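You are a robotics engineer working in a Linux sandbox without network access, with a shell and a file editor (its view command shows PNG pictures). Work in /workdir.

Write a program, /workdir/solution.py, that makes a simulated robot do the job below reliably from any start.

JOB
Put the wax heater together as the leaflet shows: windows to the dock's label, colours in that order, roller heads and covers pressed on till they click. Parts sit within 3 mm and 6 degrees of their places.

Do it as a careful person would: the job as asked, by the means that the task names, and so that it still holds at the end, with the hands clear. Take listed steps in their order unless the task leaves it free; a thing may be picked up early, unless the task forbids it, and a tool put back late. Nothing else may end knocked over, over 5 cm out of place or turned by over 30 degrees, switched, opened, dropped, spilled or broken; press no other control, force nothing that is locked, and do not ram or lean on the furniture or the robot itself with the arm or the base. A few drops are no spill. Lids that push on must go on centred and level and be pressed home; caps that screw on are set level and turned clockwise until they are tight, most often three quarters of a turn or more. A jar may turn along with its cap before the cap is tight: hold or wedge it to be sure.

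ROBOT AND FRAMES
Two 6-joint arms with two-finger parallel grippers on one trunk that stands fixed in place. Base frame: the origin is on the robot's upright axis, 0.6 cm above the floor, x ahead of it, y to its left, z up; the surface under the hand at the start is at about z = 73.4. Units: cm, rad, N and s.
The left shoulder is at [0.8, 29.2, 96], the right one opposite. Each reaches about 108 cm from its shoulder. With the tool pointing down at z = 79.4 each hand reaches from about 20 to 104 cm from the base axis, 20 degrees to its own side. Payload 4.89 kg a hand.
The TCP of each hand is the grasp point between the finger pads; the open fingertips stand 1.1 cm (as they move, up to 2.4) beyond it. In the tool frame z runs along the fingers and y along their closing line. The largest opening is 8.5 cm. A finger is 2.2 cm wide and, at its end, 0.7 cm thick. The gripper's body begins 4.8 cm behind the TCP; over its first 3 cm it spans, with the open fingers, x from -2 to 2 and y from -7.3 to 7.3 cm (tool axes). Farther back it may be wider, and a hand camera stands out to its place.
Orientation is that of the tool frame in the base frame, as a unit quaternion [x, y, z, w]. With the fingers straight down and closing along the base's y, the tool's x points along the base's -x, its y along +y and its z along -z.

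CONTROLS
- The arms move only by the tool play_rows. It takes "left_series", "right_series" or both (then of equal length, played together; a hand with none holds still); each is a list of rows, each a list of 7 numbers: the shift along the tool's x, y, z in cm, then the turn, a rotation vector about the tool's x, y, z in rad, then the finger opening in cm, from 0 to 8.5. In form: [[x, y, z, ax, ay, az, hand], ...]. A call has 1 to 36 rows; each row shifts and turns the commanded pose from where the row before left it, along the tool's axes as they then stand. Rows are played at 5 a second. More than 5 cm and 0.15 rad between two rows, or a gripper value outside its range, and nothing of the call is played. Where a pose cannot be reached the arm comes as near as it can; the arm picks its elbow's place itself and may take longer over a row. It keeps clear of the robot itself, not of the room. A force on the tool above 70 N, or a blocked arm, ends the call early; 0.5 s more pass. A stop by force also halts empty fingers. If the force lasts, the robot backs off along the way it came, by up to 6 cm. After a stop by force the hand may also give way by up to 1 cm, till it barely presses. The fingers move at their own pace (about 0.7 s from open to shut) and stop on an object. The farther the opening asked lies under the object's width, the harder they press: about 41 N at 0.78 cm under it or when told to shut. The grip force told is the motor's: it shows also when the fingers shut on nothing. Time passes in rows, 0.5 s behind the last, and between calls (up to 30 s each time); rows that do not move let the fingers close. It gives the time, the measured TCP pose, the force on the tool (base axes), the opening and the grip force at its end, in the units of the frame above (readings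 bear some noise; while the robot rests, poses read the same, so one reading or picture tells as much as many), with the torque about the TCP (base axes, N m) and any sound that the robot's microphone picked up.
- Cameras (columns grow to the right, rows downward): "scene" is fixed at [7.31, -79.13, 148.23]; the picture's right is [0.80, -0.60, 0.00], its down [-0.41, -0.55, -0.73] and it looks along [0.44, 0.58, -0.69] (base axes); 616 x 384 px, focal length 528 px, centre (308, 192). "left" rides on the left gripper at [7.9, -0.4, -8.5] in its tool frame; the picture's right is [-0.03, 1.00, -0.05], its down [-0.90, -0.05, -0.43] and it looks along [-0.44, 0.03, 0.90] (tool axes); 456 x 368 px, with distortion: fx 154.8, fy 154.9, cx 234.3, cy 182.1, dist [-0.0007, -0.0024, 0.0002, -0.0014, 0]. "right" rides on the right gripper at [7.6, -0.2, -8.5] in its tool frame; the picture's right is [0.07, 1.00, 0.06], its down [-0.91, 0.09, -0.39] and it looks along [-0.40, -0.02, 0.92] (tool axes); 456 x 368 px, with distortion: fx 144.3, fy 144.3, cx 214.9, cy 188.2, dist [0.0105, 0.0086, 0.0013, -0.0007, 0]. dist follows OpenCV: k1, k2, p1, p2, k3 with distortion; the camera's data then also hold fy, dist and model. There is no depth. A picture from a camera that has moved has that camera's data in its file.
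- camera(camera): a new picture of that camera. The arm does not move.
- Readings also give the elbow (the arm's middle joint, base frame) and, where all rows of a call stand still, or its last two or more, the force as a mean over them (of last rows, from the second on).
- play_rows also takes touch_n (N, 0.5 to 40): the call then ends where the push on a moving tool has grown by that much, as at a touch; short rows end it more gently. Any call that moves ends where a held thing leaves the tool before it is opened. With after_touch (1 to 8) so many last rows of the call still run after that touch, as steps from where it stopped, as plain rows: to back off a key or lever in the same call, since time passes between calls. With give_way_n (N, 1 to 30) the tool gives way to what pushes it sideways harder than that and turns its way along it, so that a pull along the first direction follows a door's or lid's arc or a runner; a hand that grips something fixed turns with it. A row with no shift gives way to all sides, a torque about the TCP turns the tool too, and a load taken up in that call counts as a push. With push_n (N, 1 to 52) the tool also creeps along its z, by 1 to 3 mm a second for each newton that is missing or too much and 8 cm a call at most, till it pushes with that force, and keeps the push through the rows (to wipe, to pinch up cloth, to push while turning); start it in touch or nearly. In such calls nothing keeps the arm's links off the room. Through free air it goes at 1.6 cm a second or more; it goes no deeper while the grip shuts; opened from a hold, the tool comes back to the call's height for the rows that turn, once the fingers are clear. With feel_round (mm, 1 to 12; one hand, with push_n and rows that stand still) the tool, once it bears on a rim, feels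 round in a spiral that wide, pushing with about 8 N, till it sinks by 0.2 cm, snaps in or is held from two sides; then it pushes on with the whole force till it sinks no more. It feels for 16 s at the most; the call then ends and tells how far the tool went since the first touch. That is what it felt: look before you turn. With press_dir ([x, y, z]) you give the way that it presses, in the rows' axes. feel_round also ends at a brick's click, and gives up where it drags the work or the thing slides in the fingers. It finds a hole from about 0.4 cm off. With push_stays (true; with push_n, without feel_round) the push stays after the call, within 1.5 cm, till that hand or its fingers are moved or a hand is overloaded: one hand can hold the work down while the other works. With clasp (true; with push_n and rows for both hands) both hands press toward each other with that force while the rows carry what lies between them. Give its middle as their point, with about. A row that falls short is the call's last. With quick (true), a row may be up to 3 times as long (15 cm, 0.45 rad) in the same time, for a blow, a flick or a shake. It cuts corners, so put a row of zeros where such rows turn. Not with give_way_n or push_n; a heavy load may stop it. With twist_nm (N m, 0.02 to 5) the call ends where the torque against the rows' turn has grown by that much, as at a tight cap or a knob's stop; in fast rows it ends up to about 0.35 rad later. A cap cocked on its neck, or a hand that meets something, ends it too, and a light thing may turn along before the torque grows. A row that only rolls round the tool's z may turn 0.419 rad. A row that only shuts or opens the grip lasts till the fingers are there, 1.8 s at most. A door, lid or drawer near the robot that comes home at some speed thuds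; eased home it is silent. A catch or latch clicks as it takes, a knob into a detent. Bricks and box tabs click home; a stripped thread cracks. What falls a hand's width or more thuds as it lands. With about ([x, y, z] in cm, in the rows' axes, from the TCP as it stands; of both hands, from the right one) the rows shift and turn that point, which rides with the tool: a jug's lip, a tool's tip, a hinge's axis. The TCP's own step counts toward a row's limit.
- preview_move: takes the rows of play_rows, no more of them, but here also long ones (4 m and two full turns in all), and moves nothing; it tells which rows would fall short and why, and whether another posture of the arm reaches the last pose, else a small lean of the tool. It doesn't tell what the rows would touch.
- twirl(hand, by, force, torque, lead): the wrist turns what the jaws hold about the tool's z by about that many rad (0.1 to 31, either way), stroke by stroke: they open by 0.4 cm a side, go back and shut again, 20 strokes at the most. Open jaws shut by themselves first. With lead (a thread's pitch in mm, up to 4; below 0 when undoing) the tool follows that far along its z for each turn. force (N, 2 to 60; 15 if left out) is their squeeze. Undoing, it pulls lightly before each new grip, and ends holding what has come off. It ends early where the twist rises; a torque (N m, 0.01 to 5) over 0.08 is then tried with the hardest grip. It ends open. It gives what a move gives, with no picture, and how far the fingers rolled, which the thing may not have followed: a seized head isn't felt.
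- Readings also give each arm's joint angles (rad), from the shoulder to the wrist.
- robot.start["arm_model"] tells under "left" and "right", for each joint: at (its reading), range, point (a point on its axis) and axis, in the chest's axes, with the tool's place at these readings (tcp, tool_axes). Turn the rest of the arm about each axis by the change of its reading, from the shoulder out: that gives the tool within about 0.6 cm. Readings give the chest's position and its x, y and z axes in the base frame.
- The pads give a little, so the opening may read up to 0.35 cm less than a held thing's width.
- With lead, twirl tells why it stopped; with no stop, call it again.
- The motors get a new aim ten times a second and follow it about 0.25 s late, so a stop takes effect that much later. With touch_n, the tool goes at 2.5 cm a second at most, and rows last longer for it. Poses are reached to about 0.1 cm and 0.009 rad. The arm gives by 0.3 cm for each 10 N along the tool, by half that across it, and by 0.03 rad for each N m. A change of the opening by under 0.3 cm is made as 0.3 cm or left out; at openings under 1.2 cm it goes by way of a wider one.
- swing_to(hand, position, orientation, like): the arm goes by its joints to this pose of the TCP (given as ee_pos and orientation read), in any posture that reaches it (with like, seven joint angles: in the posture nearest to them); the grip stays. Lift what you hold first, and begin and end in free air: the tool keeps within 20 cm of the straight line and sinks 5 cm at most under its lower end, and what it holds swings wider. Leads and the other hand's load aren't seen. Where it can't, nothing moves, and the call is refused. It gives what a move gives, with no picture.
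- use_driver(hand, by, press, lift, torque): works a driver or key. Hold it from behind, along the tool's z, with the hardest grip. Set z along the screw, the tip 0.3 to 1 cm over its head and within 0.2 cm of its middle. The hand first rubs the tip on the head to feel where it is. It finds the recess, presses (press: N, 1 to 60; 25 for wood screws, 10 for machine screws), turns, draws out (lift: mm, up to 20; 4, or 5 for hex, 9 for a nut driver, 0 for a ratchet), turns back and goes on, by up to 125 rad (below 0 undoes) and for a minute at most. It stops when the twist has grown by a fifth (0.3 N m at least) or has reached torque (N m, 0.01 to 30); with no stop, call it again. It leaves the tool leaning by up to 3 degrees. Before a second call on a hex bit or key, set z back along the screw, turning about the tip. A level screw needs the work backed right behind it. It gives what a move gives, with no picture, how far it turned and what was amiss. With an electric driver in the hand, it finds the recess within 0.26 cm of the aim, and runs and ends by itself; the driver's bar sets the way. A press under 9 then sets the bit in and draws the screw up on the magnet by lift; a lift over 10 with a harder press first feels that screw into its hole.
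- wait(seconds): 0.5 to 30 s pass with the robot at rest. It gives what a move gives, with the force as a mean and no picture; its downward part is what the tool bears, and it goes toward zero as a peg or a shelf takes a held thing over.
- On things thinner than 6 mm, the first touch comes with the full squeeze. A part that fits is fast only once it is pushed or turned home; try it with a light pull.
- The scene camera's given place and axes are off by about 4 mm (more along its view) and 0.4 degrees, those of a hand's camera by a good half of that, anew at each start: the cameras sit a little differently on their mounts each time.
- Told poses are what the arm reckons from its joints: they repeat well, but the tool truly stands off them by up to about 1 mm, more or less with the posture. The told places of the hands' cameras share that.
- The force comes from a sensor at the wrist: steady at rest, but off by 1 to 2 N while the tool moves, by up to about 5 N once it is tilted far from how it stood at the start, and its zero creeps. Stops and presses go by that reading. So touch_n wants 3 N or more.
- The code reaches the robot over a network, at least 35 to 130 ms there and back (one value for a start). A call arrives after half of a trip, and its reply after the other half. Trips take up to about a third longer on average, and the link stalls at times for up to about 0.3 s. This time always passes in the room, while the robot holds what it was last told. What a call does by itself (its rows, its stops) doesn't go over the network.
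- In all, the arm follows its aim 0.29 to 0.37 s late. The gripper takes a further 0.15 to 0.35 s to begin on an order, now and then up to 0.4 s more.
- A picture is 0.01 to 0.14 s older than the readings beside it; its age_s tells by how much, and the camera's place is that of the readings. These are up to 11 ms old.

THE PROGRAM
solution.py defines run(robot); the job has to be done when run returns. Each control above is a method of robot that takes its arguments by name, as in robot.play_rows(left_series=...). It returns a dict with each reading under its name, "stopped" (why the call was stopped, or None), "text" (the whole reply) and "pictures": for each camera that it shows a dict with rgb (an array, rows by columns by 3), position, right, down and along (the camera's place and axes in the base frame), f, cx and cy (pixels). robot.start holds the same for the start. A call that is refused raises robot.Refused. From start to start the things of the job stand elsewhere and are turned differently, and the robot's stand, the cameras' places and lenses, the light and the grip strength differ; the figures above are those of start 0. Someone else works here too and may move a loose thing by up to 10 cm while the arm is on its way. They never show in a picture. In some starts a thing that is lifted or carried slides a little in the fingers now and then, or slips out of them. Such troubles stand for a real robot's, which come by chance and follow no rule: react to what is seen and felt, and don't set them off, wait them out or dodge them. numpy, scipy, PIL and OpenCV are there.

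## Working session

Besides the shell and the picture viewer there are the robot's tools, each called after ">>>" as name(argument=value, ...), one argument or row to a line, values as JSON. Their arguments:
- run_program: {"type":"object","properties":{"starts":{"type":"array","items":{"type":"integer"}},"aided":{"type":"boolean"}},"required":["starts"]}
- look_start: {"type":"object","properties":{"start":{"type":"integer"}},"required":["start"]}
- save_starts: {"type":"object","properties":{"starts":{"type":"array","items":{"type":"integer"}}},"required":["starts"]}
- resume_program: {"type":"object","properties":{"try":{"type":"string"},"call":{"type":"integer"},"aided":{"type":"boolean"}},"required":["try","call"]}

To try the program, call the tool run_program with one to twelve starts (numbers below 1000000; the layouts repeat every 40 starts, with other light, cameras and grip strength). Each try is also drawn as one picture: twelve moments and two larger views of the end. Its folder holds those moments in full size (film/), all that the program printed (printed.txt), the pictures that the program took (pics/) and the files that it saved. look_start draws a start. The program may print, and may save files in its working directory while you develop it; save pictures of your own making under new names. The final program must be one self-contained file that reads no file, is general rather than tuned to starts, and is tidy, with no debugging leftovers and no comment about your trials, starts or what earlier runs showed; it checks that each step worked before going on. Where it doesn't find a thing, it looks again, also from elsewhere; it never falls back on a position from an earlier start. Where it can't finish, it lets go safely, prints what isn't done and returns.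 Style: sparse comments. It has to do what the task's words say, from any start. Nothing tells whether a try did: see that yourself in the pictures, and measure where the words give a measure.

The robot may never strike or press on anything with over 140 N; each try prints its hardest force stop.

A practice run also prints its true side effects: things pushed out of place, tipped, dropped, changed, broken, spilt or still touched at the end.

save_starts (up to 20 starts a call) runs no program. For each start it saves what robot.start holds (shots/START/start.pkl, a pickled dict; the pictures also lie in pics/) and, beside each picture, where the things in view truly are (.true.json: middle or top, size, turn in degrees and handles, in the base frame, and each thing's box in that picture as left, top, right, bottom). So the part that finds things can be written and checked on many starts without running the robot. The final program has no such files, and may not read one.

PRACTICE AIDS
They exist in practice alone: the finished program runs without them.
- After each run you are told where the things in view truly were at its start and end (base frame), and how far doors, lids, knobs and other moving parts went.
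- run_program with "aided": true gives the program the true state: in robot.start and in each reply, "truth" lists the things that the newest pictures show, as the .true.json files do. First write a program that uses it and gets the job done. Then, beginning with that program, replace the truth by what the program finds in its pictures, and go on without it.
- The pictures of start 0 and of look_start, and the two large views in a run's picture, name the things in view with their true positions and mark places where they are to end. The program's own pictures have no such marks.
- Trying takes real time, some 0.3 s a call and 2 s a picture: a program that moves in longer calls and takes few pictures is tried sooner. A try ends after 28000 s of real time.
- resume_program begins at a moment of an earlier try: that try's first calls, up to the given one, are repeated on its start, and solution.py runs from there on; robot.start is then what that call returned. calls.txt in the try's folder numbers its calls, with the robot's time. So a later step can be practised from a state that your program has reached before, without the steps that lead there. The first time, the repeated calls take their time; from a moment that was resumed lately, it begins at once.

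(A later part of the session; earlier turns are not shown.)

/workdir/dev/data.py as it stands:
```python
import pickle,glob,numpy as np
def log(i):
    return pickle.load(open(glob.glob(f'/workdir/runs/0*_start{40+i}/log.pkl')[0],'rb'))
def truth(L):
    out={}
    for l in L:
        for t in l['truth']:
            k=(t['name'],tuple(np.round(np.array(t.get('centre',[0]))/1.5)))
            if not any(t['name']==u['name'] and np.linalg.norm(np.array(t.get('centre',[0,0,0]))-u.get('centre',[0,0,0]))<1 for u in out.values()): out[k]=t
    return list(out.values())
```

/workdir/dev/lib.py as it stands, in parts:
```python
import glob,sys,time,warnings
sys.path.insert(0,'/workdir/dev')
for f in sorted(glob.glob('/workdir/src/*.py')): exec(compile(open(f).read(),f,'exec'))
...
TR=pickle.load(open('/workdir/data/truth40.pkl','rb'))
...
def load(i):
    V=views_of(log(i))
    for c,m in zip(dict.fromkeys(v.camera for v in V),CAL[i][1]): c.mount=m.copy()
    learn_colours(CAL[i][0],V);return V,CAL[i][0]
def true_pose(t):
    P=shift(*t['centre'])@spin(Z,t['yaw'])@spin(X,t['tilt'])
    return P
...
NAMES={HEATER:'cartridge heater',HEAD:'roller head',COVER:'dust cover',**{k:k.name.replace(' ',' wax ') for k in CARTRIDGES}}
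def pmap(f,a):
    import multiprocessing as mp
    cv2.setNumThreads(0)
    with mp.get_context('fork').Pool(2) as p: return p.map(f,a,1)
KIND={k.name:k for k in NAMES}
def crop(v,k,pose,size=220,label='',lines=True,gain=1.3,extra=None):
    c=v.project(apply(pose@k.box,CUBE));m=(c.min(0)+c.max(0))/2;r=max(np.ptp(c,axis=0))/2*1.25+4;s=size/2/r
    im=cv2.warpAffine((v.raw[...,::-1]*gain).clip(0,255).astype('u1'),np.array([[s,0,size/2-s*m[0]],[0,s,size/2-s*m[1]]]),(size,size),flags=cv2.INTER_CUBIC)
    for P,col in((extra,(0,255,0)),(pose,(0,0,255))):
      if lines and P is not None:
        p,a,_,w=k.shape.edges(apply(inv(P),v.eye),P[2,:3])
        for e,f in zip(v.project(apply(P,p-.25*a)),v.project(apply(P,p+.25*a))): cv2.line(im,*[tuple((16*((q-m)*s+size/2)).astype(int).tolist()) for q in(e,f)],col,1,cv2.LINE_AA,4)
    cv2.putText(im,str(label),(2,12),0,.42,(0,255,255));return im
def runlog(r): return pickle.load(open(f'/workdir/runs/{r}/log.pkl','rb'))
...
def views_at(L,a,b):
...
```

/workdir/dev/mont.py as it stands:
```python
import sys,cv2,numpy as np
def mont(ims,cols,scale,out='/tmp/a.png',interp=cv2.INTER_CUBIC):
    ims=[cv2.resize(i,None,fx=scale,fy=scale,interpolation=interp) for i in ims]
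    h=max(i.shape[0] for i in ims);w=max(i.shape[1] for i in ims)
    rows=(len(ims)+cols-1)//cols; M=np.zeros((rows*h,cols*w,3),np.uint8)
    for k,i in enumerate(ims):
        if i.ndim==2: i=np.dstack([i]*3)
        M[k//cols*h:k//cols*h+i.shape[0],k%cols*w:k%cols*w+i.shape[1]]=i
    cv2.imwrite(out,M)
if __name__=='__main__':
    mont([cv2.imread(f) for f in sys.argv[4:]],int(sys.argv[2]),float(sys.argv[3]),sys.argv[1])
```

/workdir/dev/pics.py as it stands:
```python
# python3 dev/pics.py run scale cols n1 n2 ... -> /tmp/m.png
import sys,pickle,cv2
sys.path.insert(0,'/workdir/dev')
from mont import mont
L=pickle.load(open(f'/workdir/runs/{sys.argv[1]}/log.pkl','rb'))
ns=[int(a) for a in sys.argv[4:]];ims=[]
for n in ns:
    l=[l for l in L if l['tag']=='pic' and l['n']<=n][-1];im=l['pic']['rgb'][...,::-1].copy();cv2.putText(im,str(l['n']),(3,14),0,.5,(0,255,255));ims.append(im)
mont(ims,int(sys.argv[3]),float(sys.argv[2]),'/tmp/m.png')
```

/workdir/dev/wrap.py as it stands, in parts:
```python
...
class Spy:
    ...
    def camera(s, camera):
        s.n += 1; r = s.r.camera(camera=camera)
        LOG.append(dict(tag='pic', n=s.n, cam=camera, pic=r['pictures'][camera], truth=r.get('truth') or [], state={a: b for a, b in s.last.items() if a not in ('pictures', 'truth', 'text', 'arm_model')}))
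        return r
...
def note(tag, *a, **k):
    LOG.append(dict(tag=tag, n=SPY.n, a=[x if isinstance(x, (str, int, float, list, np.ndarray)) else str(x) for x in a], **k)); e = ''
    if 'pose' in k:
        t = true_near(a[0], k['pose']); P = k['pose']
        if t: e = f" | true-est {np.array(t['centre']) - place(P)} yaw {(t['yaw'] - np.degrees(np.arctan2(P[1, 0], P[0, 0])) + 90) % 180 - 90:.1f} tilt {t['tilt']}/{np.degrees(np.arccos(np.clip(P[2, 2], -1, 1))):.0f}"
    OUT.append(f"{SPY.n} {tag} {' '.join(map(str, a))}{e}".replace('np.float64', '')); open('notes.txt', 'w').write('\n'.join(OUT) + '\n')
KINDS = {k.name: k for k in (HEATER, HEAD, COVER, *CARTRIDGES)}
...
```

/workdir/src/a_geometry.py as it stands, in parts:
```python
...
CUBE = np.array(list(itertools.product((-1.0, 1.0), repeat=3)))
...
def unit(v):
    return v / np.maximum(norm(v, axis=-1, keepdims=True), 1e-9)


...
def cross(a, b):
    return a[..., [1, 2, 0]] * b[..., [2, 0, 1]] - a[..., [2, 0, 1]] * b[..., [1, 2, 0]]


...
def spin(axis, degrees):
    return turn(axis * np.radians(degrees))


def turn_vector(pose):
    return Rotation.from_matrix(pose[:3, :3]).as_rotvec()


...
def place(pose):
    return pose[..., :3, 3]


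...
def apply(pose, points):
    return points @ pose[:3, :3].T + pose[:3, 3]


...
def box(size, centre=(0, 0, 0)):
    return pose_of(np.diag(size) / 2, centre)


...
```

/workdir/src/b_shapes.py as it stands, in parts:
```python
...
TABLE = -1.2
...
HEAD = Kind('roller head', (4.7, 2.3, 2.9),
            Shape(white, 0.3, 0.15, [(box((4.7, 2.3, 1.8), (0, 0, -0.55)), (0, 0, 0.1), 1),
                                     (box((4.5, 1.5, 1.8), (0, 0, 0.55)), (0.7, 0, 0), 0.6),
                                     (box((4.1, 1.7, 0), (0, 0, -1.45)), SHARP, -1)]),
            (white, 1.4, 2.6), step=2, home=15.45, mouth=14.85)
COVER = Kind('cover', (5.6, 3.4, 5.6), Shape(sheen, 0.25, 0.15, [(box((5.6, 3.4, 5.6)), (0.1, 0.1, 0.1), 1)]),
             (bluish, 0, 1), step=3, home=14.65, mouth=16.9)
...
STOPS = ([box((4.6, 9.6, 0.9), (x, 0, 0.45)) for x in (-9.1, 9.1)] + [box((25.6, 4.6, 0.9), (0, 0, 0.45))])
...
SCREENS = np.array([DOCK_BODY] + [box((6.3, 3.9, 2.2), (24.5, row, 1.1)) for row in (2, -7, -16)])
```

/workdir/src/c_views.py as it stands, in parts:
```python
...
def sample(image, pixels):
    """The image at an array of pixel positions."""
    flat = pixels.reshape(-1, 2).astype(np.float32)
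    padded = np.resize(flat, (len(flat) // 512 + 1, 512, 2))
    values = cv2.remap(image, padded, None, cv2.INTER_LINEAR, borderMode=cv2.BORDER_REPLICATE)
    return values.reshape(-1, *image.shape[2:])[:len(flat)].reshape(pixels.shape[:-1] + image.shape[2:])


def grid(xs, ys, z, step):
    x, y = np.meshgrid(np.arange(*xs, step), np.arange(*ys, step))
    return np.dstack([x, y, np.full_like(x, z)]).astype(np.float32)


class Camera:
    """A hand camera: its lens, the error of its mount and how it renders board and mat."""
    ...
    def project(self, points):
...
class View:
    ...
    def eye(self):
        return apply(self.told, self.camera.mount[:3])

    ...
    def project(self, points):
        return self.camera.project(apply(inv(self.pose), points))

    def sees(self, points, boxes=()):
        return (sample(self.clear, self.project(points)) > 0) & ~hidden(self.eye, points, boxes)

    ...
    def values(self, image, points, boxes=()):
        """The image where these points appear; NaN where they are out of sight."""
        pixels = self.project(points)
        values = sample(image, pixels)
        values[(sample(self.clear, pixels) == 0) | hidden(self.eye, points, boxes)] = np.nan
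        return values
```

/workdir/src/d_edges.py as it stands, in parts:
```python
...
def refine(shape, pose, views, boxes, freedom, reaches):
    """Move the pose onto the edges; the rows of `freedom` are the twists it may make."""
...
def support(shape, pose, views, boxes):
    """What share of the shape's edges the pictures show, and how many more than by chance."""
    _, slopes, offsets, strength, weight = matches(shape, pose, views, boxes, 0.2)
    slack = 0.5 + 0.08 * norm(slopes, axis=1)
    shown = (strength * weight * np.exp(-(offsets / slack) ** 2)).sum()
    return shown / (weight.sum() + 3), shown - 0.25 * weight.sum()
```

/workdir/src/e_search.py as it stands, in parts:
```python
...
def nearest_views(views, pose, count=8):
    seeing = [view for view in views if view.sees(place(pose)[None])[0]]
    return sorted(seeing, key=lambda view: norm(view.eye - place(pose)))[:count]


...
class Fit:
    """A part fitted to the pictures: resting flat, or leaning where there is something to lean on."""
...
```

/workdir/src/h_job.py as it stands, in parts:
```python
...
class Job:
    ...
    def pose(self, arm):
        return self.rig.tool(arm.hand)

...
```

>>> resume_program(
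  try="runs/013_start0",
  call=334,
  aided=true,
)

```text
start 0: the program ran to its end; ended at 2033 s after 463 calls; force stops 0; side effects: none; picture: runs/014_start0/film.png
truly, at the start (base frame, cm): cartridge heater middle [59.4, 2.5, 79.9], turned -46.0 degrees; yellow wax cartridge middle [39.0, -33.5, 80.2], turned 54.0 degrees; cartridge heater middle [56.6, 22.7, 79.9], turned -156.0 degrees; pink wax cartridge middle [53.8, -29.1, 80.2], turned 91.0 degrees; cartridge heater middle [49.8, 28.5, 78.7], turned 141.0 degrees; green wax cartridge middle [35.8, -29.8, 80.2], turned -88.0 degrees; roller head middle [37.7, 7.4, 75.8], turned 58.0 degrees; dust cover middle [32.3, -21.7, 76.3], turned 34.0 degrees; roller head middle [39.3, 15.9, 75.8], turned -78.0 degrees; dust cover middle [32.1, -37.0, 75.9], turned 177.0 degrees; roller head middle [33.2, 22.4, 75.8], turned -8.0 degrees; dust cover middle [36.9, -11.7, 76.3], turned 58.0 degrees; heater dock middle [50.8, -4.7, 76.4], turned -88.0 degrees; black job board middle [46.3, -4.9, 75.1], turned -88.0 degrees; pump head middle [64.9, -82.0, 80.2], turned -88.0 degrees; wax heater leaflet middle [79.1, -14.7, 86.7], turned -87.0 degrees
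truly, at the end (base frame, cm): cartridge heater middle [50.9, -4.7, 81.1], turned -88.0 degrees; yellow wax cartridge middle [50.6, 3.0, 83.8], turned -88.0 degrees; cartridge heater middle [50.6, 2.9, 81.1], turned -88.0 degrees; pink wax cartridge middle [50.9, -4.7, 83.8], turned 92.0 degrees; cartridge heater middle [51.2, -12.4, 81.1], turned -88.0 degrees; green wax cartridge middle [51.2, -12.3, 83.8], turned -88.0 degrees; roller head middle [51.2, -12.3, 90.1], turned 93.0 degrees; dust cover middle [50.6, 2.9, 89.2], turned 93.0 degrees; roller head middle [50.9, -4.7, 90.1], turned -88.0 degrees; dust cover middle [50.9, -4.7, 89.2], turned 93.0 degrees; roller head middle [50.6, 3.0, 90.1], turned 93.0 degrees; dust cover middle [51.2, -12.4, 89.2], turned 92.0 degrees
right  8.5  180  0.5: 0.1/1.1  -1: 0.2/1.1  -2: 0.3/1.1  -3: 0.5</1.9  -4: 0.5</2.0  -5: 0.5</2.0  -6: 0.8/2.0  -7: 1.0/2.0  -8: 2.5</3.9  -9: 4.2/3.9  -10.5: 4.3/3.9  -12.5: 4.5/3.9  -14.5: 4.7/3.9
right  8.5  135  0.5: 3.1/4.3  -1: 3.3/4.5  -2: 3.3/4.5  -3: 5.1</6.5  -4: 5.3</6.8  -5: 5.4</6.8  -6: 5.4</6.8  -7: 5.3</6.8  -8: 5.2</6.8  -9: 5.2</6.8  -10.5: 5.3</6.8  -12.5: 5.4</6.8  -14.5: 6.5/6.8
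right  8.5  90  0.5: 4.1/5.1  -1: 4.4/5.6  -2: 4.7/5.6  -3: 5.9</7.3  -4: 6.2/7.6  -5: 6.3/7.6  -6: 6.5/7.6  -7: 6.6/7.6  -8: 6.6/7.6  -9: 6.7/7.6  -10.5: 6.8/7.6  -12.5: 6.9/7.6  -14.5: 7.6/7.6
right  8.5  0  0.5: 0.0/1.1  -1: 0.1/1.1  -2: 0.2/1.1  -3: 0.4</1.9  -4: 0.4/2.0  -5: 0.5/2.0  -6: 0.7</2.0  -7: 1.0/2.0  -8: 9.6</11.2  -9: 9.7</11.2  -10.5: 9.7</11.2  -12.5: 9.7</11.2  -14.5: 9.7</11.2
right  3.0  180  0.5: 0.1/1.1  -1: 0.2/1.1  -2: 0.4</1.9  -3: 0.5</2.0  -4: 0.6</2.0  -5: 0.6</2.0  -6: 0.7/2.0  -7: 0.8/2.0  -8: 2.4</3.9  -9: 4.1/3.9  -10.5: 4.3/3.9  -12.5: 4.4/3.9  -14.5: 4.6/3.9
right  3.0  90  0.5: 1.8/2.8  -1: 1.8/2.8  -2: 3.0</4.6  -3: 3.7/5.0  -4: 4.0</5.3  -5: 4.6/5.8  -6: 5.3</6.8  -7: 5.3</6.8  -8: 5.3</6.8  -9: 5.4</6.8  -10.5: 5.6/6.8  -12.5: 5.8/6.8  -14.5: 6.0/6.8
left  5.6  180  0.5: 0.1/1.1  -1: 0.0/1.1  -2: 0.4</1.9  -3: 0.5</1.9  -4: 0.6</2.0  -5: 0.7/2.0  -6: 0.7/2.0  -7: 0.8/2.0  -8: 2.4</3.9  -9: 4.1/3.9  -10.5: 4.3/3.9  -12.5: 4.4/3.9  -14.5: 4.6/3.9
left  5.6  -135  0.5: 2.2/3.5  -1: 2.3/3.5  -2: 4.0</5.5  -3: 4.0</5.5  -4: 4.4</5.9  -5: 4.5</6.0  -6: 4.8</6.2  -7: 4.7</6.2  -8: 4.8</6.3  -9: 4.9</6.3  -10.5: 4.8</6.3  -12.5: 5.2/6.3  -14.5: 5.4/6.3
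left  5.6  -90  0.5: 2.8</4.1  -1: 3.1/4.1  -2: 4.4</5.9  -3: 4.6/5.9  -4: 4.9</6.3  -5: 5.2/6.5  -6: 5.4</6.8  -7: 5.4</6.8  -8: 5.6</7.0  -9: 5.7/7.0  -10.5: 5.8/7.0  -12.5: 5.9/7.0  -14.5: 6.1/7.0
left  5.6  0  0.5: -0.1/1.1  -1: 0.0/1.1  -2: 0.5</1.9  -3: 0.4</1.9  -4: 0.8/2.0  -5: 0.5/2.0  -6: 0.6/2.0  -7: 10.0</11.5  -8: 9.9</11.5  -9: 10.0</11.5  -10.5: 10.0</11.5  -12.5: 9.9</11.5  -14.5: 9.9</11.5
left  5.6  45  0.5: 2.1</3.5  -1: 2.4/3.5  -2: 4.0</5.5  -3: 4.0</5.5  -4: 4.4</5.9  -5: 4.4</6.0  -6: 4.8</6.2  -7: 8.2</9.8  -8: 8.1</9.8  -9: 8.1</9.8  -10.5: 8.2</9.8  -12.5: 8.2</9.8  -14.5: 8.2</9.8
clock 2033.2 real 1682 cpu 3
```

```bash
cd /workdir; cat > dev/covers.py <<'E'
# collects close views of covers from all aided runs -> data/covers/*.pkl
import sys,os;sys.path.insert(0,'/workdir/dev')
from lib import *
os.makedirs('/workdir/data/insp',exist_ok=True)
def collect():
    for f in sorted(glob.glob('/workdir/runs/*/notes.txt')):
        r=f.split('/')[-2];o=f'/workdir/data/insp/{r}.pkl'
        if os.path.exists(o) or ' inspect ' not in open(f).read() or not os.path.exists(f.replace('notes.txt','log.pkl')): continue
        L=runlog(r);out=[];dock=[l for l in L if l['tag']=='dock'][0]['dock']
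        for l in L:
            if l['tag']=='inspect':
                V=views_at(L,l['n']-30,l['n'])[-l['a'][1]:]
                T=[t for v in V for t in v.truth if t['name']==NAMES[KIND[l['a'][0]]]]
                t=min(T,key=lambda t:norm(place(l['pose'])-t['centre'])) if T else None
                out.append(dict(run=r,n=l['n'],kind=l['a'][0],pose=l['pose'],before=l['before'],others=l['others'],dock=dock,truth=t,share=l['a'][2],margin=l['a'][3],
                                views=[(vars(v.camera),v.tool,v.raw,v.told,np.packbits(v.clear)) for v in V]))
        pickle.dump(out,open(o,'wb'))
def mk(d):
    V=[]
    for c,tool,raw,told,clear in d['views']:
        v=View.__new__(View);v.camera=Camera.__new__(Camera);vars(v.camera).update(c);v.tool,v.raw,v.told,v.maps=tool,raw,told,{};v.clear=np.unpackbits(clear)[:raw.shape[0]*raw.shape[1]].reshape(raw.shape[:2]);V.append(v)
    return V
def cases(kind=None):
    collect()
    return [d for f in sorted(glob.glob('/workdir/data/insp/*.pkl')) for d in pickle.load(open(f,'rb')) if kind in (None,d['kind'])]
def right_way(d):
    t=d['truth'];z=(spin(Z,t['yaw'])@spin(X,t['tilt']))[:3,2]
    return max((d['pose']@spin(Y,90*q) for q in range(4)),key=lambda P:P[:3,2]@z)
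E
python3 - <<'E'
import sys;sys.path.insert(0,'dev')
from covers import *
C=cases('cover');print(len(C))
ims=[]
for r,n in (('013_start8',506),('013_start8',767),('013_start6',56),('013_start6',494),('013_start0',271)):
    d=[d for d in C if d['run']==r and d['n']==n][0];P=right_way(d)
    for v in mk(d):
        im=crop(v,COVER,P,300,f"{r} {n} {unit(v.eye-place(P))@-P[:3,2]:.1f}",lines=False,gain=1.8)
        c=v.project(apply(P@COVER.box,CUBE));m=(c.min(0)+c.max(0))/2;s=150/(max(np.ptp(c,axis=0))/2*1.25+4)
        q=(v.project(apply(P,np.array([[0,0,-4.5]])))[0]-m)*s+150;cv2.circle(im,tuple(q.astype(int).tolist()),4,(0,0,255),-1);ims.append(im)
mont(ims,4,1,'/tmp/m.png')
E
```

```text
50
```

View /tmp/m.png

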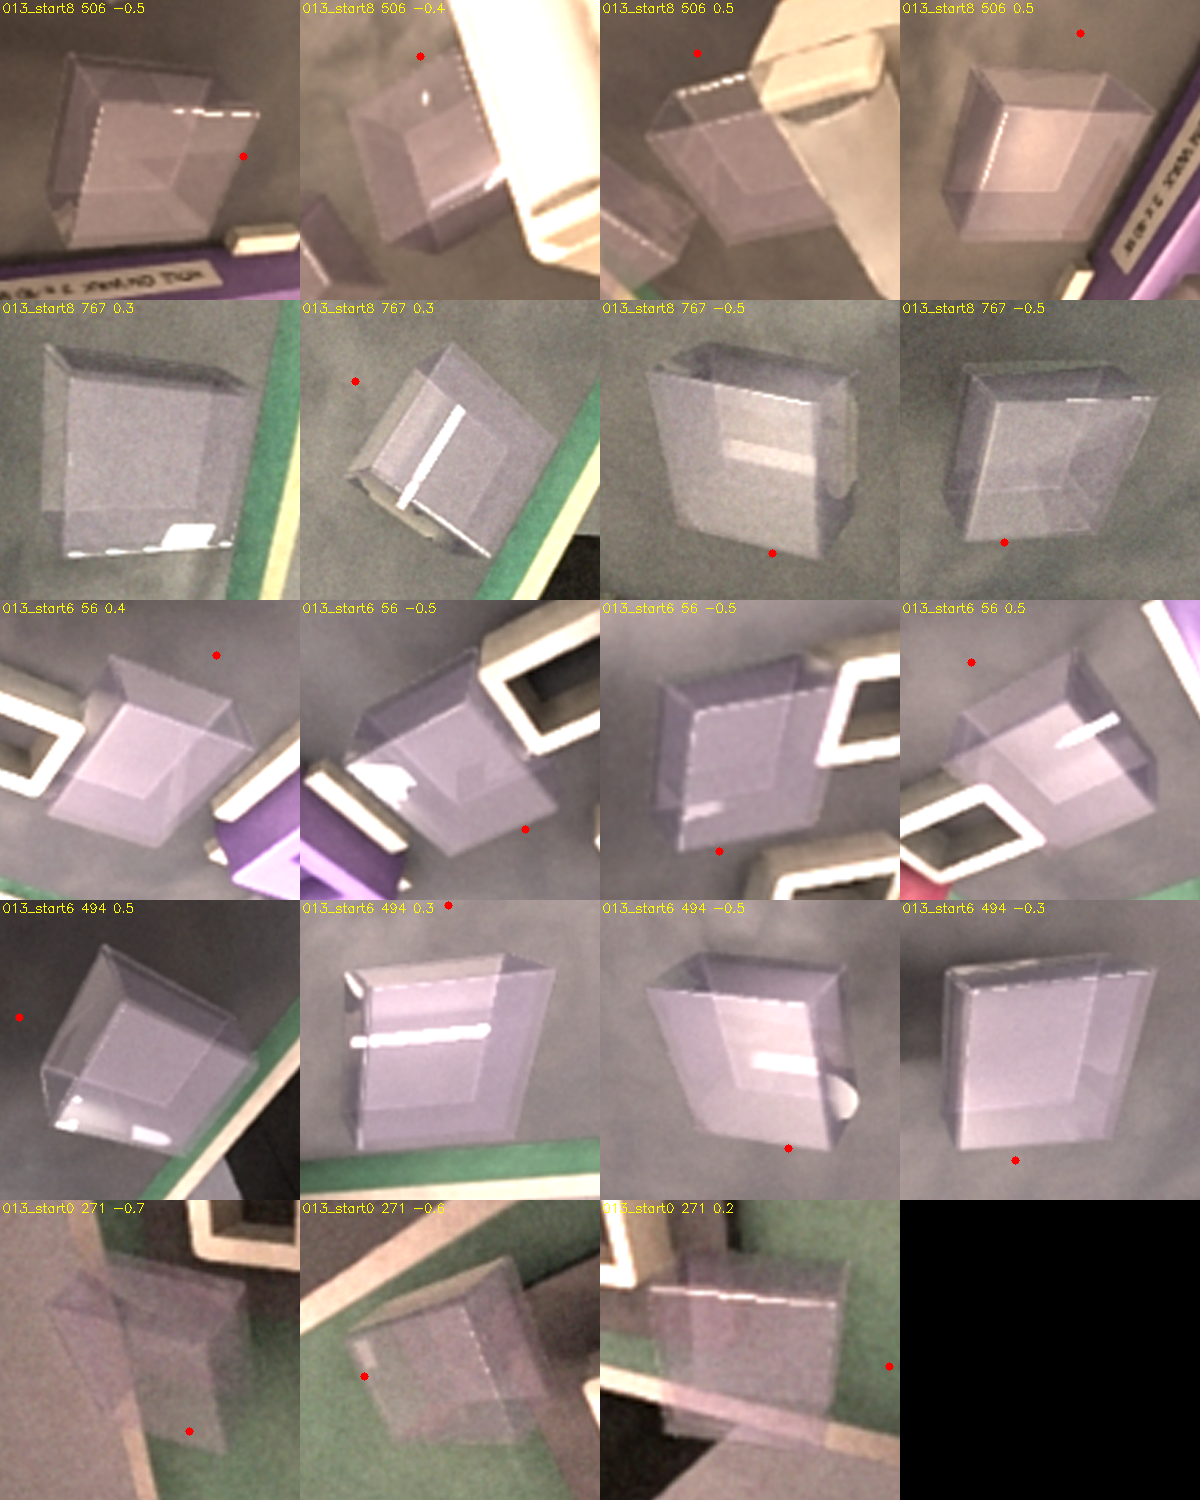

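```bash
cd /workdir; cat > /tmp/c1.py <<'E'
import sys;sys.path.insert(0,'dev')
from covers import *
C=[d for d in cases('cover') if d['share']>.3 and abs(d['truth']['tilt']-90)<5 and norm(place(d['pose'])-d['truth']['centre'])<.5]
def faces(v,P,boxes):
    out=[];rgb=np.log(v.rgb)
    for q in range(4):
        Q=P@spin(Y,90*q);pts=grid((-2.4,2.5),(-1.3,1.4),-2.8,.2).reshape(-1,3);eye=apply(inv(Q),v.eye)
        facing=unit(eye-(0,0,-2.8))@-Z;up=np.sign(Q[2,1])
        yy=1.7*up*(-1 if facing>0 else 1);t=(yy-eye[1])/(pts[:,1]-eye[1]);hit=eye+t[:,None]*(pts-eye)
        ok=(abs(hit[:,0])<2.6)&(abs(hit[:,2])<2.65)
        val=v.values(rgb,apply(Q,pts[ok]),boxes) if ok.sum() else np.zeros((0,3))
        val=val[np.isfinite(val[:,0])]
        if len(val)<25: out.append([facing,np.nan,np.nan,np.nan]);continue
        out.append([facing,np.median(val[:,1]),np.median(val[:,0]-val[:,1]),np.median(val[:,2]-val[:,1])])
    return np.array(out)
R=[]
for d in C:
    P=right_way(d)
    for v in mk(d):
        F=faces(v,P,[*d['dock']@SCREENS,*d['others']])
        for a,b in itertools.combinations(range(4),2):
            if F[a,0]*F[b,0]>0 and min(abs(F[a,0]),abs(F[b,0]))>.15 and np.isfinite(F[[a,b]]).all(): R.append([a==0,F[a,0]>0,*(F[a,1:]-F[b,1:]),sorted({c['run'] for c in C}).index(d['run'])])
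R=np.array(R)
np.set_printoptions(precision=3)
for near in (1,0):
    for op in (1,0):
        S=R[(R[:,0]==op)&(R[:,1]==near)];print('near' if near else 'far','open' if op else 'closed',len(S),np.percentile(S[:,2:5],[5,25,50,75,95],axis=0).T.round(3).tolist())
import matplotlib
E
python3 /tmp/c1.py 2>&1 | tail -8
```

```text
near open 90 [[0.017, 0.292, 0.408, 0.491, 0.565], [-0.021, -0.013, -0.004, 0.003, 0.05], [-0.06, -0.038, -0.028, 0.004, 0.031]]
near closed 90 [[-0.114, -0.026, 0.033, 0.151, 0.314], [-0.027, -0.017, -0.004, 0.001, 0.06], [-0.052, -0.023, -0.003, 0.006, 0.081]]
far open 91 [[-0.079, 0.071, 0.1, 0.129, 0.174], [-0.069, -0.015, -0.01, -0.006, 0.003], [-0.068, -0.032, -0.029, -0.023, -0.008]]
far closed 91 [[-0.062, -0.021, 0.017, 0.084, 0.184], [-0.032, -0.011, -0.002, 0.001, 0.011], [-0.025, -0.009, -0.005, -0.001, 0.009]]
Traceback (most recent call last):
  File "/tmp/c1.py", line 28, in <module>
    import matplotlib
ModuleNotFoundError: No module named 'matplotlib'
```

```bash
cd /workdir; cat > /tmp/c2.py <<'E'
import sys;sys.path.insert(0,'dev')
from covers import *
def panes(pose,view,dock,boxes):
    corners=view.project(apply(pose@COVER.box,CUBE))
    eye=apply(inv(pose),view.eye);half=COVER.size/2
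    sight=unit(eye);a=unit(cross(sight,X+.3*Y));b=cross(sight,a)
    pts=grid((-4.4,4.4),(-4.4,4.4),0,.16).reshape(-1,3)@np.array([a,b,sight]);n=int(len(pts)**.5+.5)
    ray=pts-eye;enter,leave=(-np.sign(ray)*half-eye)/ray,(np.sign(ray)*half-eye)/ray
    W=apply(pose,pts);e=apply(inv(dock),view.eye);r=apply(inv(dock),W)-e
    top=e-r*e[2]/r[:,2:];low=e-r*(e[2]-TABLE)/r[:,2:]
    board=(abs(top[:,0])<30)&(abs(top[:,1]+4.5)<16.5);mat=~board&~((abs(low[:,0])<30)&(abs(low[:,1]+4.5)<16.5))&(abs(low[:,0])<50)&(low[:,1]>-23.5)
    i=np.arange(len(pts));f1=enter.argmax(1);f2=leave.argmin(1)
    lab=(f1+3*(ray[i,f1]<0))+6*(f2+3*(ray[i,f2]>0))+36*mat
    ok=(enter.max(1)<leave.min(1))&(board|mat)&view.sees(apply(dock,top+.1*Z),boxes)
    lab=np.where(ok,lab,99).astype('u1').reshape(n,n);k=np.ones((3,3));lab=np.where(cv2.erode(lab,k)==cv2.dilate(lab,k),lab,99).ravel()
    val=sample(view.rgb/view.camera.board.astype('f4'),view.project(W));out=[]
    for l in np.unique(lab):
        m=lab==l
        if l<99 and m.sum()>8:
            v=np.log(val[m]);out.append([l%6,l//6%6,l//36,m.sum(),np.percentile(v[:,1],30),np.median(v[:,0]-v[:,1]),np.median(v[:,2]-v[:,1]),*(view.camera.mat/view.camera.board if l//36 else np.ones(3))])
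    return np.array(out)
D=[]
for d in cases('cover'):
    if d['share']>.3 and norm(place(d['pose'])-d['truth']['centre'])<.5:
        P=right_way(d);D.append((d['run'],d['n'],P,[panes(P,v,d['dock'],[*d['dock']@SCREENS,*d['dock']@np.array(STOPS),*d['others']]) for v in mk(d)]))
def sv(i):
    V,dock=load(i);out=[]
    for t in TR[i]:
        if t['name']=='dust cover':
            P=true_pose(t);others=[true_pose(o)@box(o['size']) for o in TR[i] if o is not t and o['name'] in NAMES.values()];near=nearest_views(V,P,8)
            f=Fit(COVER,P,dock,near,others);out.append((f's{i}',t['tilt'],f.pose,[panes(f.pose,v,dock,[*dock@SCREENS,*dock@np.array(STOPS),*others]) for v in near]))
    return out
D+=sum(pmap(sv,range(40)),[])
pickle.dump(D,open('/tmp/panes.pkl','wb'));print(len(D))
E
python3 /tmp/c2.py
cat > /tmp/c3.py <<'E'
import sys;sys.path.insert(0,'dev')
from lib import *
from scipy.optimize import least_squares
np.set_printoptions(precision=3)
D=pickle.load(open('/tmp/panes.pkl','rb'))
N=np.vstack([-np.eye(3),np.eye(3)])
def resid(p,P,R,open_):
    T,Eu,Es,Ef=p.reshape(4,3);c=R[:,7:10]
    for f,s in ((R[:,1].astype(int),-1),(R[:,0].astype(int),1)):
        l=np.maximum(s*N[f]@P[2,:3],0)[:,None]
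        c=np.where((f==open_)[:,None],c,T*c+Es+l*((Eu if s>0 else Ef)-Es))
    c=np.log(np.maximum(c,.02));e=R[:,4:7]-np.c_[c[:,1],c[:,0]-c[:,1],c[:,2]-c[:,1]]
    w=np.minimum(R[:,3]/60,1)**.5
    return e-(w@e)/w.sum(),w
S=np.array([.1,.015,.015])
def cost(p,sub):
    return np.concatenate([(e/S*w[:,None]).ravel() for r,n,P,Rs in sub for R in Rs if len(R)>1 for e,w in [resid(p,P,R,2)]])
p0=np.r_[[.55]*3,[.6]*3,[.15]*3,[.6]*3]
close=[d for d in D if d[0][0]!='s'];surv=[d for d in D if d[0][0]=='s']
for name,sub in (('close',close),('surv',surv[::2])):
    r=least_squares(cost,p0,args=(sub,),loss='cauchy',max_nfev=15);print(name,r.x.reshape(4,3),np.percentile(abs(r.fun.reshape(-1,3)),[50,75,90],axis=0)*S)
    for nm,test in (('close',close),('surv',surv)):
        M=[]
        for _,n,P,Rs in test:
            L=np.array([sum((w@np.log1p((e/S)**2)) for R in Rs if len(R)>1 for e,w in [resid(r.x,P,R,o)])+np.zeros(3) for o in (2,0,3,5)]);M.append(L)
        M=np.array(M);print('  ',nm,len(M),[(int(((M@k).argmin(1)==0).sum())) for k in ((1,0,0),(0,1,0),(0,0,1),(1,0,1),(1,1,1))])
E
time python3 /tmp/c3.py
```

```text
169
close [[0.54  0.527 0.578]
 [0.683 0.67  0.687]
 [0.227 0.231 0.221]
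 [0.502 0.501 0.462]] [[0.049 0.005 0.011]
 [0.086 0.01  0.02 ]
 [0.131 0.019 0.03 ]]
   close 49 [45, 36, 45, 46, 46]
   surv 120 [113, 80, 104, 114, 108]
surv [[0.534 0.494 0.574]
 [0.802 0.823 0.794]
 [0.335 0.369 0.329]
 [0.64  0.675 0.61 ]] [[0.043 0.006 0.01 ]
 [0.077 0.013 0.018]
 [0.116 0.023 0.028]]
   close 49 [45, 33, 43, 46, 46]
   surv 120 [115, 81, 107, 115, 114]
real	0m4.070s
user	0m5.803s
sys	0m0.067s
```

```bash
cd /workdir; cat > /tmp/c4.py <<'E'
import sys;sys.path.insert(0,'dev')
from lib import *
from scipy.optimize import minimize
np.set_printoptions(precision=3)
D=pickle.load(open('/tmp/panes.pkl','rb'))
N=np.vstack([-np.eye(3),np.eye(3)])
def resid(p,P,R,open_):
    T,Eu,Es,Ef=p.reshape(4,3);c=R[:,7:10]
    for f,s in ((R[:,1].astype(int),-1),(R[:,0].astype(int),1)):
        l=np.maximum(s*N[f]@P[2,:3],0)[:,None]
        c=np.where((f==open_)[:,None],c,T*c+Es+l*((Eu if s>0 else Ef)-Es))
    c=np.log(np.maximum(c,.02));return R[:,4:7]-np.c_[c[:,1],c[:,0]-c[:,1],c[:,2]-c[:,1]]
def score(p,S,P,Rs,mode):
    out=np.zeros(4)
    for R in Rs:
        if len(R)<2: continue
        w=np.minimum(R[:,3]/60,1)**.5;W=np.minimum(w[:,None],w)*(R[:,2,None]==R[:,2])
        tw=[(abs(N[R[:,k].astype(int)]@P[2,:3])>.7) for k in (0,1)]
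        if mode==1: W=W*((R[:,0,None]==R[:,0])|(R[:,1,None]==R[:,1]))
        if mode==2: W=W*((R[:,0,None]==R[:,0])|(R[:,1,None]==R[:,1]))*(1+2*((tw[0][:,None]==tw[0])&(tw[1][:,None]==tw[1])))
        for i,o in enumerate((2,0,3,5)):
            e=resid(p,P,R,o)/S;out[i]+=(W[...,None]/(1+(e[:,None]-e)**2)).sum()/2
    return out
pc=np.array([.54,.527,.578,.683,.67,.687,.227,.231,.221,.502,.501,.462]);ps=np.array([.534,.494,.574,.802,.823,.794,.335,.369,.329,.64,.675,.61])
simple=np.r_[[.55]*3,np.outer([.72,.28,.58],[1,.97,1.03]).ravel()]
for name,p in (('mid',(pc+ps)/2),('simple',simple)):
  for mode in (0,1,2):
    for S in ((.1,9,9),(.2,9,9),(.15,9,.02),(.2,9,.04),(.2,.03,.04)):
        M=np.array([score(p,np.array(S),P,Rs,mode) for _,_,P,Rs in D]);m=M[:,0]-M[:,1:].max(1)
        print(name,mode,S,(m[:49]>0).sum(),(m[49:]>0).sum(),np.percentile(m[:49],[5,20,50]).round(1),np.percentile(m[49:],[5,20,50]).round(1),[f'{D[i][0][-3:]}:{D[i][1]}:{m[i]:.1f}' for i in np.nonzero(m<=0)[0]] if S==(.2,9,.04) else '')
E
time python3 /tmp/c4.py
```

```text
mid 0 (0.1, 9, 9) 45 111 [-1.6  1.5  3.7] [-1.   1.9  5.1] 
mid 0 (0.2, 9, 9) 45 111 [-1.6  2.   4.2] [-0.8  1.5  4.7] 
mid 0 (0.15, 9, 0.02) 45 117 [-0.3  8.   9.3] [ 1.3  4.9 11.4] 
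mid 0 (0.2, 9, 0.04) 45 119 [-1.1  6.9  8.5] [0.5 4.3 9.9] ['rt0:375:-0.5', 't15:670:-9.1', 't15:693:-1.5', 'rt0:271:-1.5', 's19:90:-0.3']
mid 0 (0.2, 0.03, 0.04) 47 116 [3.4 7.5 9.7] [ 0.4  4.3 11.1] 
mid 1 (0.1, 9, 9) 46 109 [-0.3  0.2  1.8] [-0.3  1.1  2.8] 
mid 1 (0.2, 9, 9) 46 112 [-0.2  0.9  2.2] [-0.1  1.1  2.4] 
mid 1 (0.15, 9, 0.02) 48 119 [1.8 2.5 5. ] [1.1 3.6 6.6] 
mid 1 (0.2, 9, 0.04) 48 120 [1.2 1.9 4.6] [1.  2.5 5.2] ['t15:670:-4.1']
mid 1 (0.2, 0.03, 0.04) 48 116 [1.8 2.5 4.7] [0.6 3.4 6. ] 
mid 2 (0.1, 9, 9) 38 107 [-1.3 -0.1  2.7] [-1.5  1.5  4.4] 
mid 2 (0.2, 9, 9) 46 111 [-0.7  1.5  3.2] [-0.2  1.7  4.2] 
mid 2 (0.15, 9, 0.02) 48 116 [0.5 2.2 8. ] [0.4 5.5 9.8] 
mid 2 (0.2, 9, 0.04) 46 115 [-0.1  1.8  7.4] [0.4 4.2 8.2] ['rt0:375:-0.8', 't15:670:-7.9', 'rt0:271:-1.1', 's3:90:-1.6', 's5:90:-1.9', 's13:90:-0.1', 's24:90:-0.7', 's38:90:-0.1']
mid 2 (0.2, 0.03, 0.04) 48 115 [2.  2.9 8.6] [ 0.1  4.4 10.4] 
simple 0 (0.1, 9, 9) 44 110 [-1.3  1.7  3.3] [-1.1  2.   5.3] 
simple 0 (0.2, 9, 9) 45 111 [-1.2  2.3  4.2] [-0.5  1.9  4.4] 
simple 0 (0.15, 9, 0.02) 48 115 [1.2 4.8 6.3] [0.1 3.7 7.6] 
simple 0 (0.2, 9, 0.04) 47 116 [0.8 4.6 5.8] [0.5 3.1 6.8] ['t15:670:-4.8', 't15:693:-1.4', 's3:90:-0.8', 's10:90:-2.3', 's32:90:-3.2', 's33:90:-0.7']
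simple 0 (0.2, 0.03, 0.04) 47 115 [3.5 5.  6.4] [0.1 4.  8.1] 
simple 1 (0.1, 9, 9) 46 110 [-0.1  0.6  1.6] [-0.6  1.1  2.8] 
simple 1 (0.2, 9, 9) 46 112 [-0.1  1.1  2.3] [-0.2  1.1  2.4] 
simple 1 (0.15, 9, 0.02) 48 118 [1.8 2.4 2.9] [0.5 2.2 4.9] 
simple 1 (0.2, 9, 0.04) 48 116 [1.2 1.9 3.1] [0.4 1.9 3.9] ['t15:670:-1.6', 's3:90:-0.2', 's4:90:-0.3', 's5:90:-0.7', 's32:90:-0.6']
simple 1 (0.2, 0.03, 0.04) 48 117 [2.  2.3 3.3] [0.2 2.8 4.6] 
simple 2 (0.1, 9, 9) 43 108 [-1.1  0.5  2.6] [-1.1  1.4  4.4] 
simple 2 (0.2, 9, 9) 46 111 [-0.7  1.6  3.3] [-0.3  1.8  4.1] 
simple 2 (0.15, 9, 0.02) 48 115 [1.7 3.7 5.2] [0.4 3.5 7.5] 
simple 2 (0.2, 9, 0.04) 48 113 [1.2 2.9 4.6] [-0.4  3.   6.4] ['t15:670:-3.4', 's3:90:-2.0', 's4:90:-2.5', 's5:90:-2.2', 's13:90:-0.8', 's15:90:-0.4', 's24:90:-0.8', 's32:90:-3.4']
simple 2 (0.2, 0.03, 0.04) 48 115 [2.7 4.1 5.8] [0.3 3.3 7.9] 
real	0m6.419s
user	0m6.552s
sys	0m0.039s
```

```bash
cd /workdir; cat > dev/t_hold.py <<'E'
import sys,os;sys.path.insert(0,'/workdir/dev')
from covers import *
os.makedirs('/workdir/data/hold',exist_ok=True)
def holds():
    for f in sorted(glob.glob('/workdir/runs/*/notes.txt')):
        r=f.split('/')[-2];o=f'/workdir/data/hold/{r}.pkl'
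        if os.path.exists(o) or ' carried ' not in open(f).read() or not os.path.exists(f.replace('notes.txt','log.pkl')): continue
        L=runlog(r);out=[];g=None
        for l in L:
            if l['tag']=='gripped': g=l
            if l['tag']=='carried' and g:
                V=views_at(L,g['n']-3,g['n'])[-1:]+views_at(L,l['n']-3,l['n'])[-1:]
                T=[min([t for t in v.truth if t['name']==NAMES[KIND[l['a'][0]]]],key=lambda t:norm(place(x['pose'])-t['centre']),default=None) for v,x in zip(V,(g,l))]
                if all(T): out.append(dict(run=r,n=l['n'],kind=l['a'][0],hold=inv(V[0].tool)@g['pose'],truth=T,views=[(vars(v.camera),v.tool,v.raw,v.told,np.packbits(v.clear)) for v in V]))
        pickle.dump(out,open(o,'wb'))
    return [d for f in sorted(glob.glob('/workdir/data/hold/*.pkl')) for d in pickle.load(open(f,'rb'))]
E
cat > /tmp/h1.py <<'E'
import sys;sys.path.insert(0,'dev')
from t_hold import *
E={}
for d in holds():
    k=KIND[d['kind']];V=mk(d);H=d['hold'];F=[];S=[]
    for v in V:
        R=v.tool[:3,:3];fr=np.array([np.r_[.4*R[:,0],0,0,0],np.r_[.4*R[:,2],0,0,0],np.r_[0,0,0,.07*R[:,1]],np.r_[.05*R[:,1],0,0,0]])
        P=refine(k.shape,v.tool@H,[v],(),fr,(.7,.5,.3,.2));F.append(inv(v.tool)@P);S.append((support(k.shape,v.tool@H,[v],())[0],support(k.shape,P,[v],())[0]))
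    tr=[apply(inv(v.tool),np.array(t['centre']))-place(H) for v,t in zip(V,d['truth'])]
    e=[np.r_[(place(f)-place(H))[[0,2]],np.degrees(turn_vector(f@inv(H)))[1]] for f in F]
    if norm(tr[1]-tr[0])>.17: print(d['run'],d['n'],d['kind'],'true',tr[1]-tr[0],d['truth'][1]['tilt'],'est',e[0],e[1],np.array(S).ravel())
    else: E.setdefault(d['kind'][-6:],[]).append(np.r_[e[0],e[1],e[1]-e[0],np.ravel(S)])
for k,e in E.items(): print(k,len(e),'\n mean',np.mean(e,0),'\n std ',np.std(e,0))
E
python3 /tmp/h1.py; python3 dev/pics.py 013_start0 1 3 205 209 276 279 301 304
```

```text
011_start0 161 pink cartridge true [-0.03 -0.05 -3.46] 1 est [-0.24 -0.07 -3.76] [-0.46 -0.44 -8.  ] [0.38 0.48 0.3  0.41]
011_start0 254 roller head true [ 0.99  0.02 -1.14] 42 est [ 0.23 -0.28 -1.61] [-0.36  0.39  4.23] [0.56 0.63 0.28 0.4 ]
011_start15 486 roller head true [-0.12  0.    0.2 ] 1 est [ 0.19 -0.44 -6.45] [-0.18  0.21 -8.07] [0.46 0.51 0.43 0.52]
011_start15 557 cover true [0.07 0.02 0.64] 93 est [ 0.01 -0.02  0.18] [ 0.04  0.58 -2.78] [0.58 0.6  0.11 0.65]
013_start6 266 roller head true [0.11 0.15 0.14] 0 est [-0.02 -0.07  0.3 ] [-0.15  0.17  8.64] [0.43 0.55 0.38 0.6 ]
013_start6 397 cover true [-0.03 -0.06  0.18] 0 est [-0.08 -0.04 -4.31] [-0.37  0.52 -3.26] [0.64 0.7  0.06 0.21]
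013_start8 83 cover true [ 0.04 -0.06  0.65] 91 est [-0.77  0.56 -4.53] [-0.02  0.51 -1.73] [0.28 0.54 0.04 0.64]
heater 17 
 mean [ 0.   -0.05 -0.47  0.04 -0.01  0.05  0.04  0.04  0.52  0.67  0.72  0.63  0.68] 
 std  [0.03 0.04 0.26 0.05 0.14 1.08 0.05 0.14 1.07 0.06 0.03 0.06 0.05]
tridge 13 
 mean [-0.14 -0.07 -1.9  -0.2   0.16 -0.02 -0.06  0.23  1.88  0.43  0.54  0.38  0.54] 
 std  [0.17 0.19 1.53 0.2  0.4  1.7  0.16 0.37 2.15 0.09 0.07 0.12 0.07]
r head 25 
 mean [ 0.17 -0.25 -2.07  0.31 -0.3  -0.08  0.14 -0.05  1.98  0.48  0.55  0.32  0.38] 
 std  [0.45 0.53 4.17 0.46 0.5  3.3  0.37 0.48 2.73 0.12 0.12 0.16 0.15]
cover 40 
 mean [-0.49  0.39 -3.36 -0.07  0.05 -0.46  0.42 -0.35  2.89  0.42  0.53  0.33  0.44] 
 std  [0.35 0.29 3.61 0.29 0.3  1.92 0.4  0.38 3.86 0.08 0.07 0.15 0.15]
```

View /tmp/m.png

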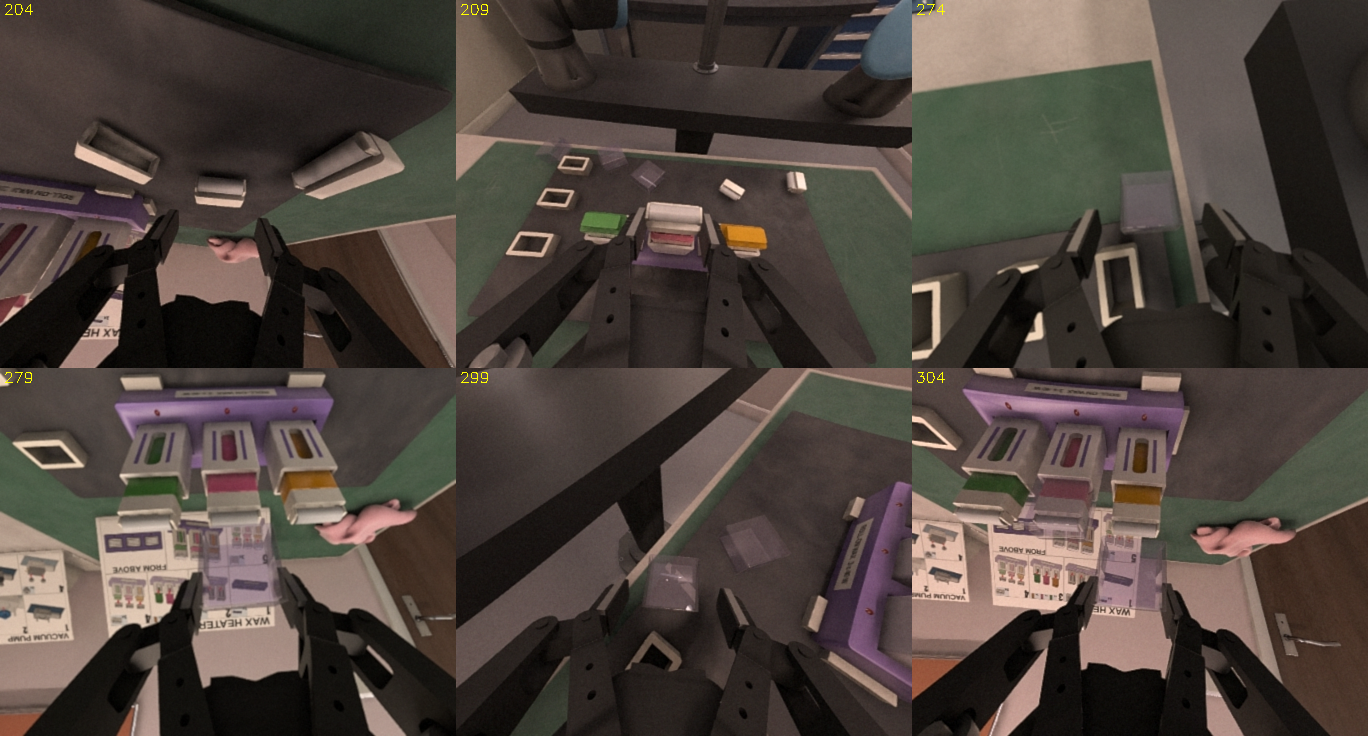

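```bash
cd /workdir; sed -i 's/for v in V:/for v in V:\n        v.clear[:]=1/; s/\.07\*R/.03*R/' /tmp/h1.py; python3 /tmp/h1.py | tail -12; python3 - <<'E'
import sys;sys.path.insert(0,'dev')
from t_hold import *
ims=[]
for d in [d for d in holds() if d['kind']=='roller head' and d['run'][:3]=='013']:
    v=mk(d)[1];P=v.tool@d['hold']
    if P[2,2]>.9: ims+=[crop(v,HEAD,P,250,f"{d['run']} {d['n']}",lines=l,gain=1.1) for l in (False,True)]
mont(ims,6,1,'/tmp/m.png')
E
```

```text
heater 17 
 mean [-0.03  0.02 -0.37 -0.01 -0.01 -0.33  0.02 -0.03  0.04  0.65  0.69  0.57  0.6 ] 
 std  [0.03 0.02 0.19 0.03 0.03 0.23 0.04 0.03 0.13 0.07 0.05 0.04 0.05]
tridge 13 
 mean [-0.16  0.08 -1.16 -0.24  0.26  0.43 -0.08  0.18  1.59  0.43  0.51  0.41  0.54] 
 std  [0.18 0.17 1.29 0.14 0.14 0.86 0.21 0.11 1.46 0.05 0.05 0.08 0.05]
r head 25 
 mean [-0.17  0.18 -1.6  -0.06  0.15 -1.2   0.11 -0.03  0.39  0.48  0.55  0.31  0.4 ] 
 std  [0.18 0.23 1.59 0.19 0.3  1.81 0.25 0.4  1.95 0.12 0.13 0.15 0.13]
cover 40 
 mean [-0.32  0.26 -1.68 -0.31  0.32 -1.42  0.01  0.07  0.26  0.47  0.53  0.38  0.46] 
 std  [0.22 0.16 1.67 0.24 0.27 1.91 0.27 0.25 1.82 0.06 0.07 0.14 0.14]
```

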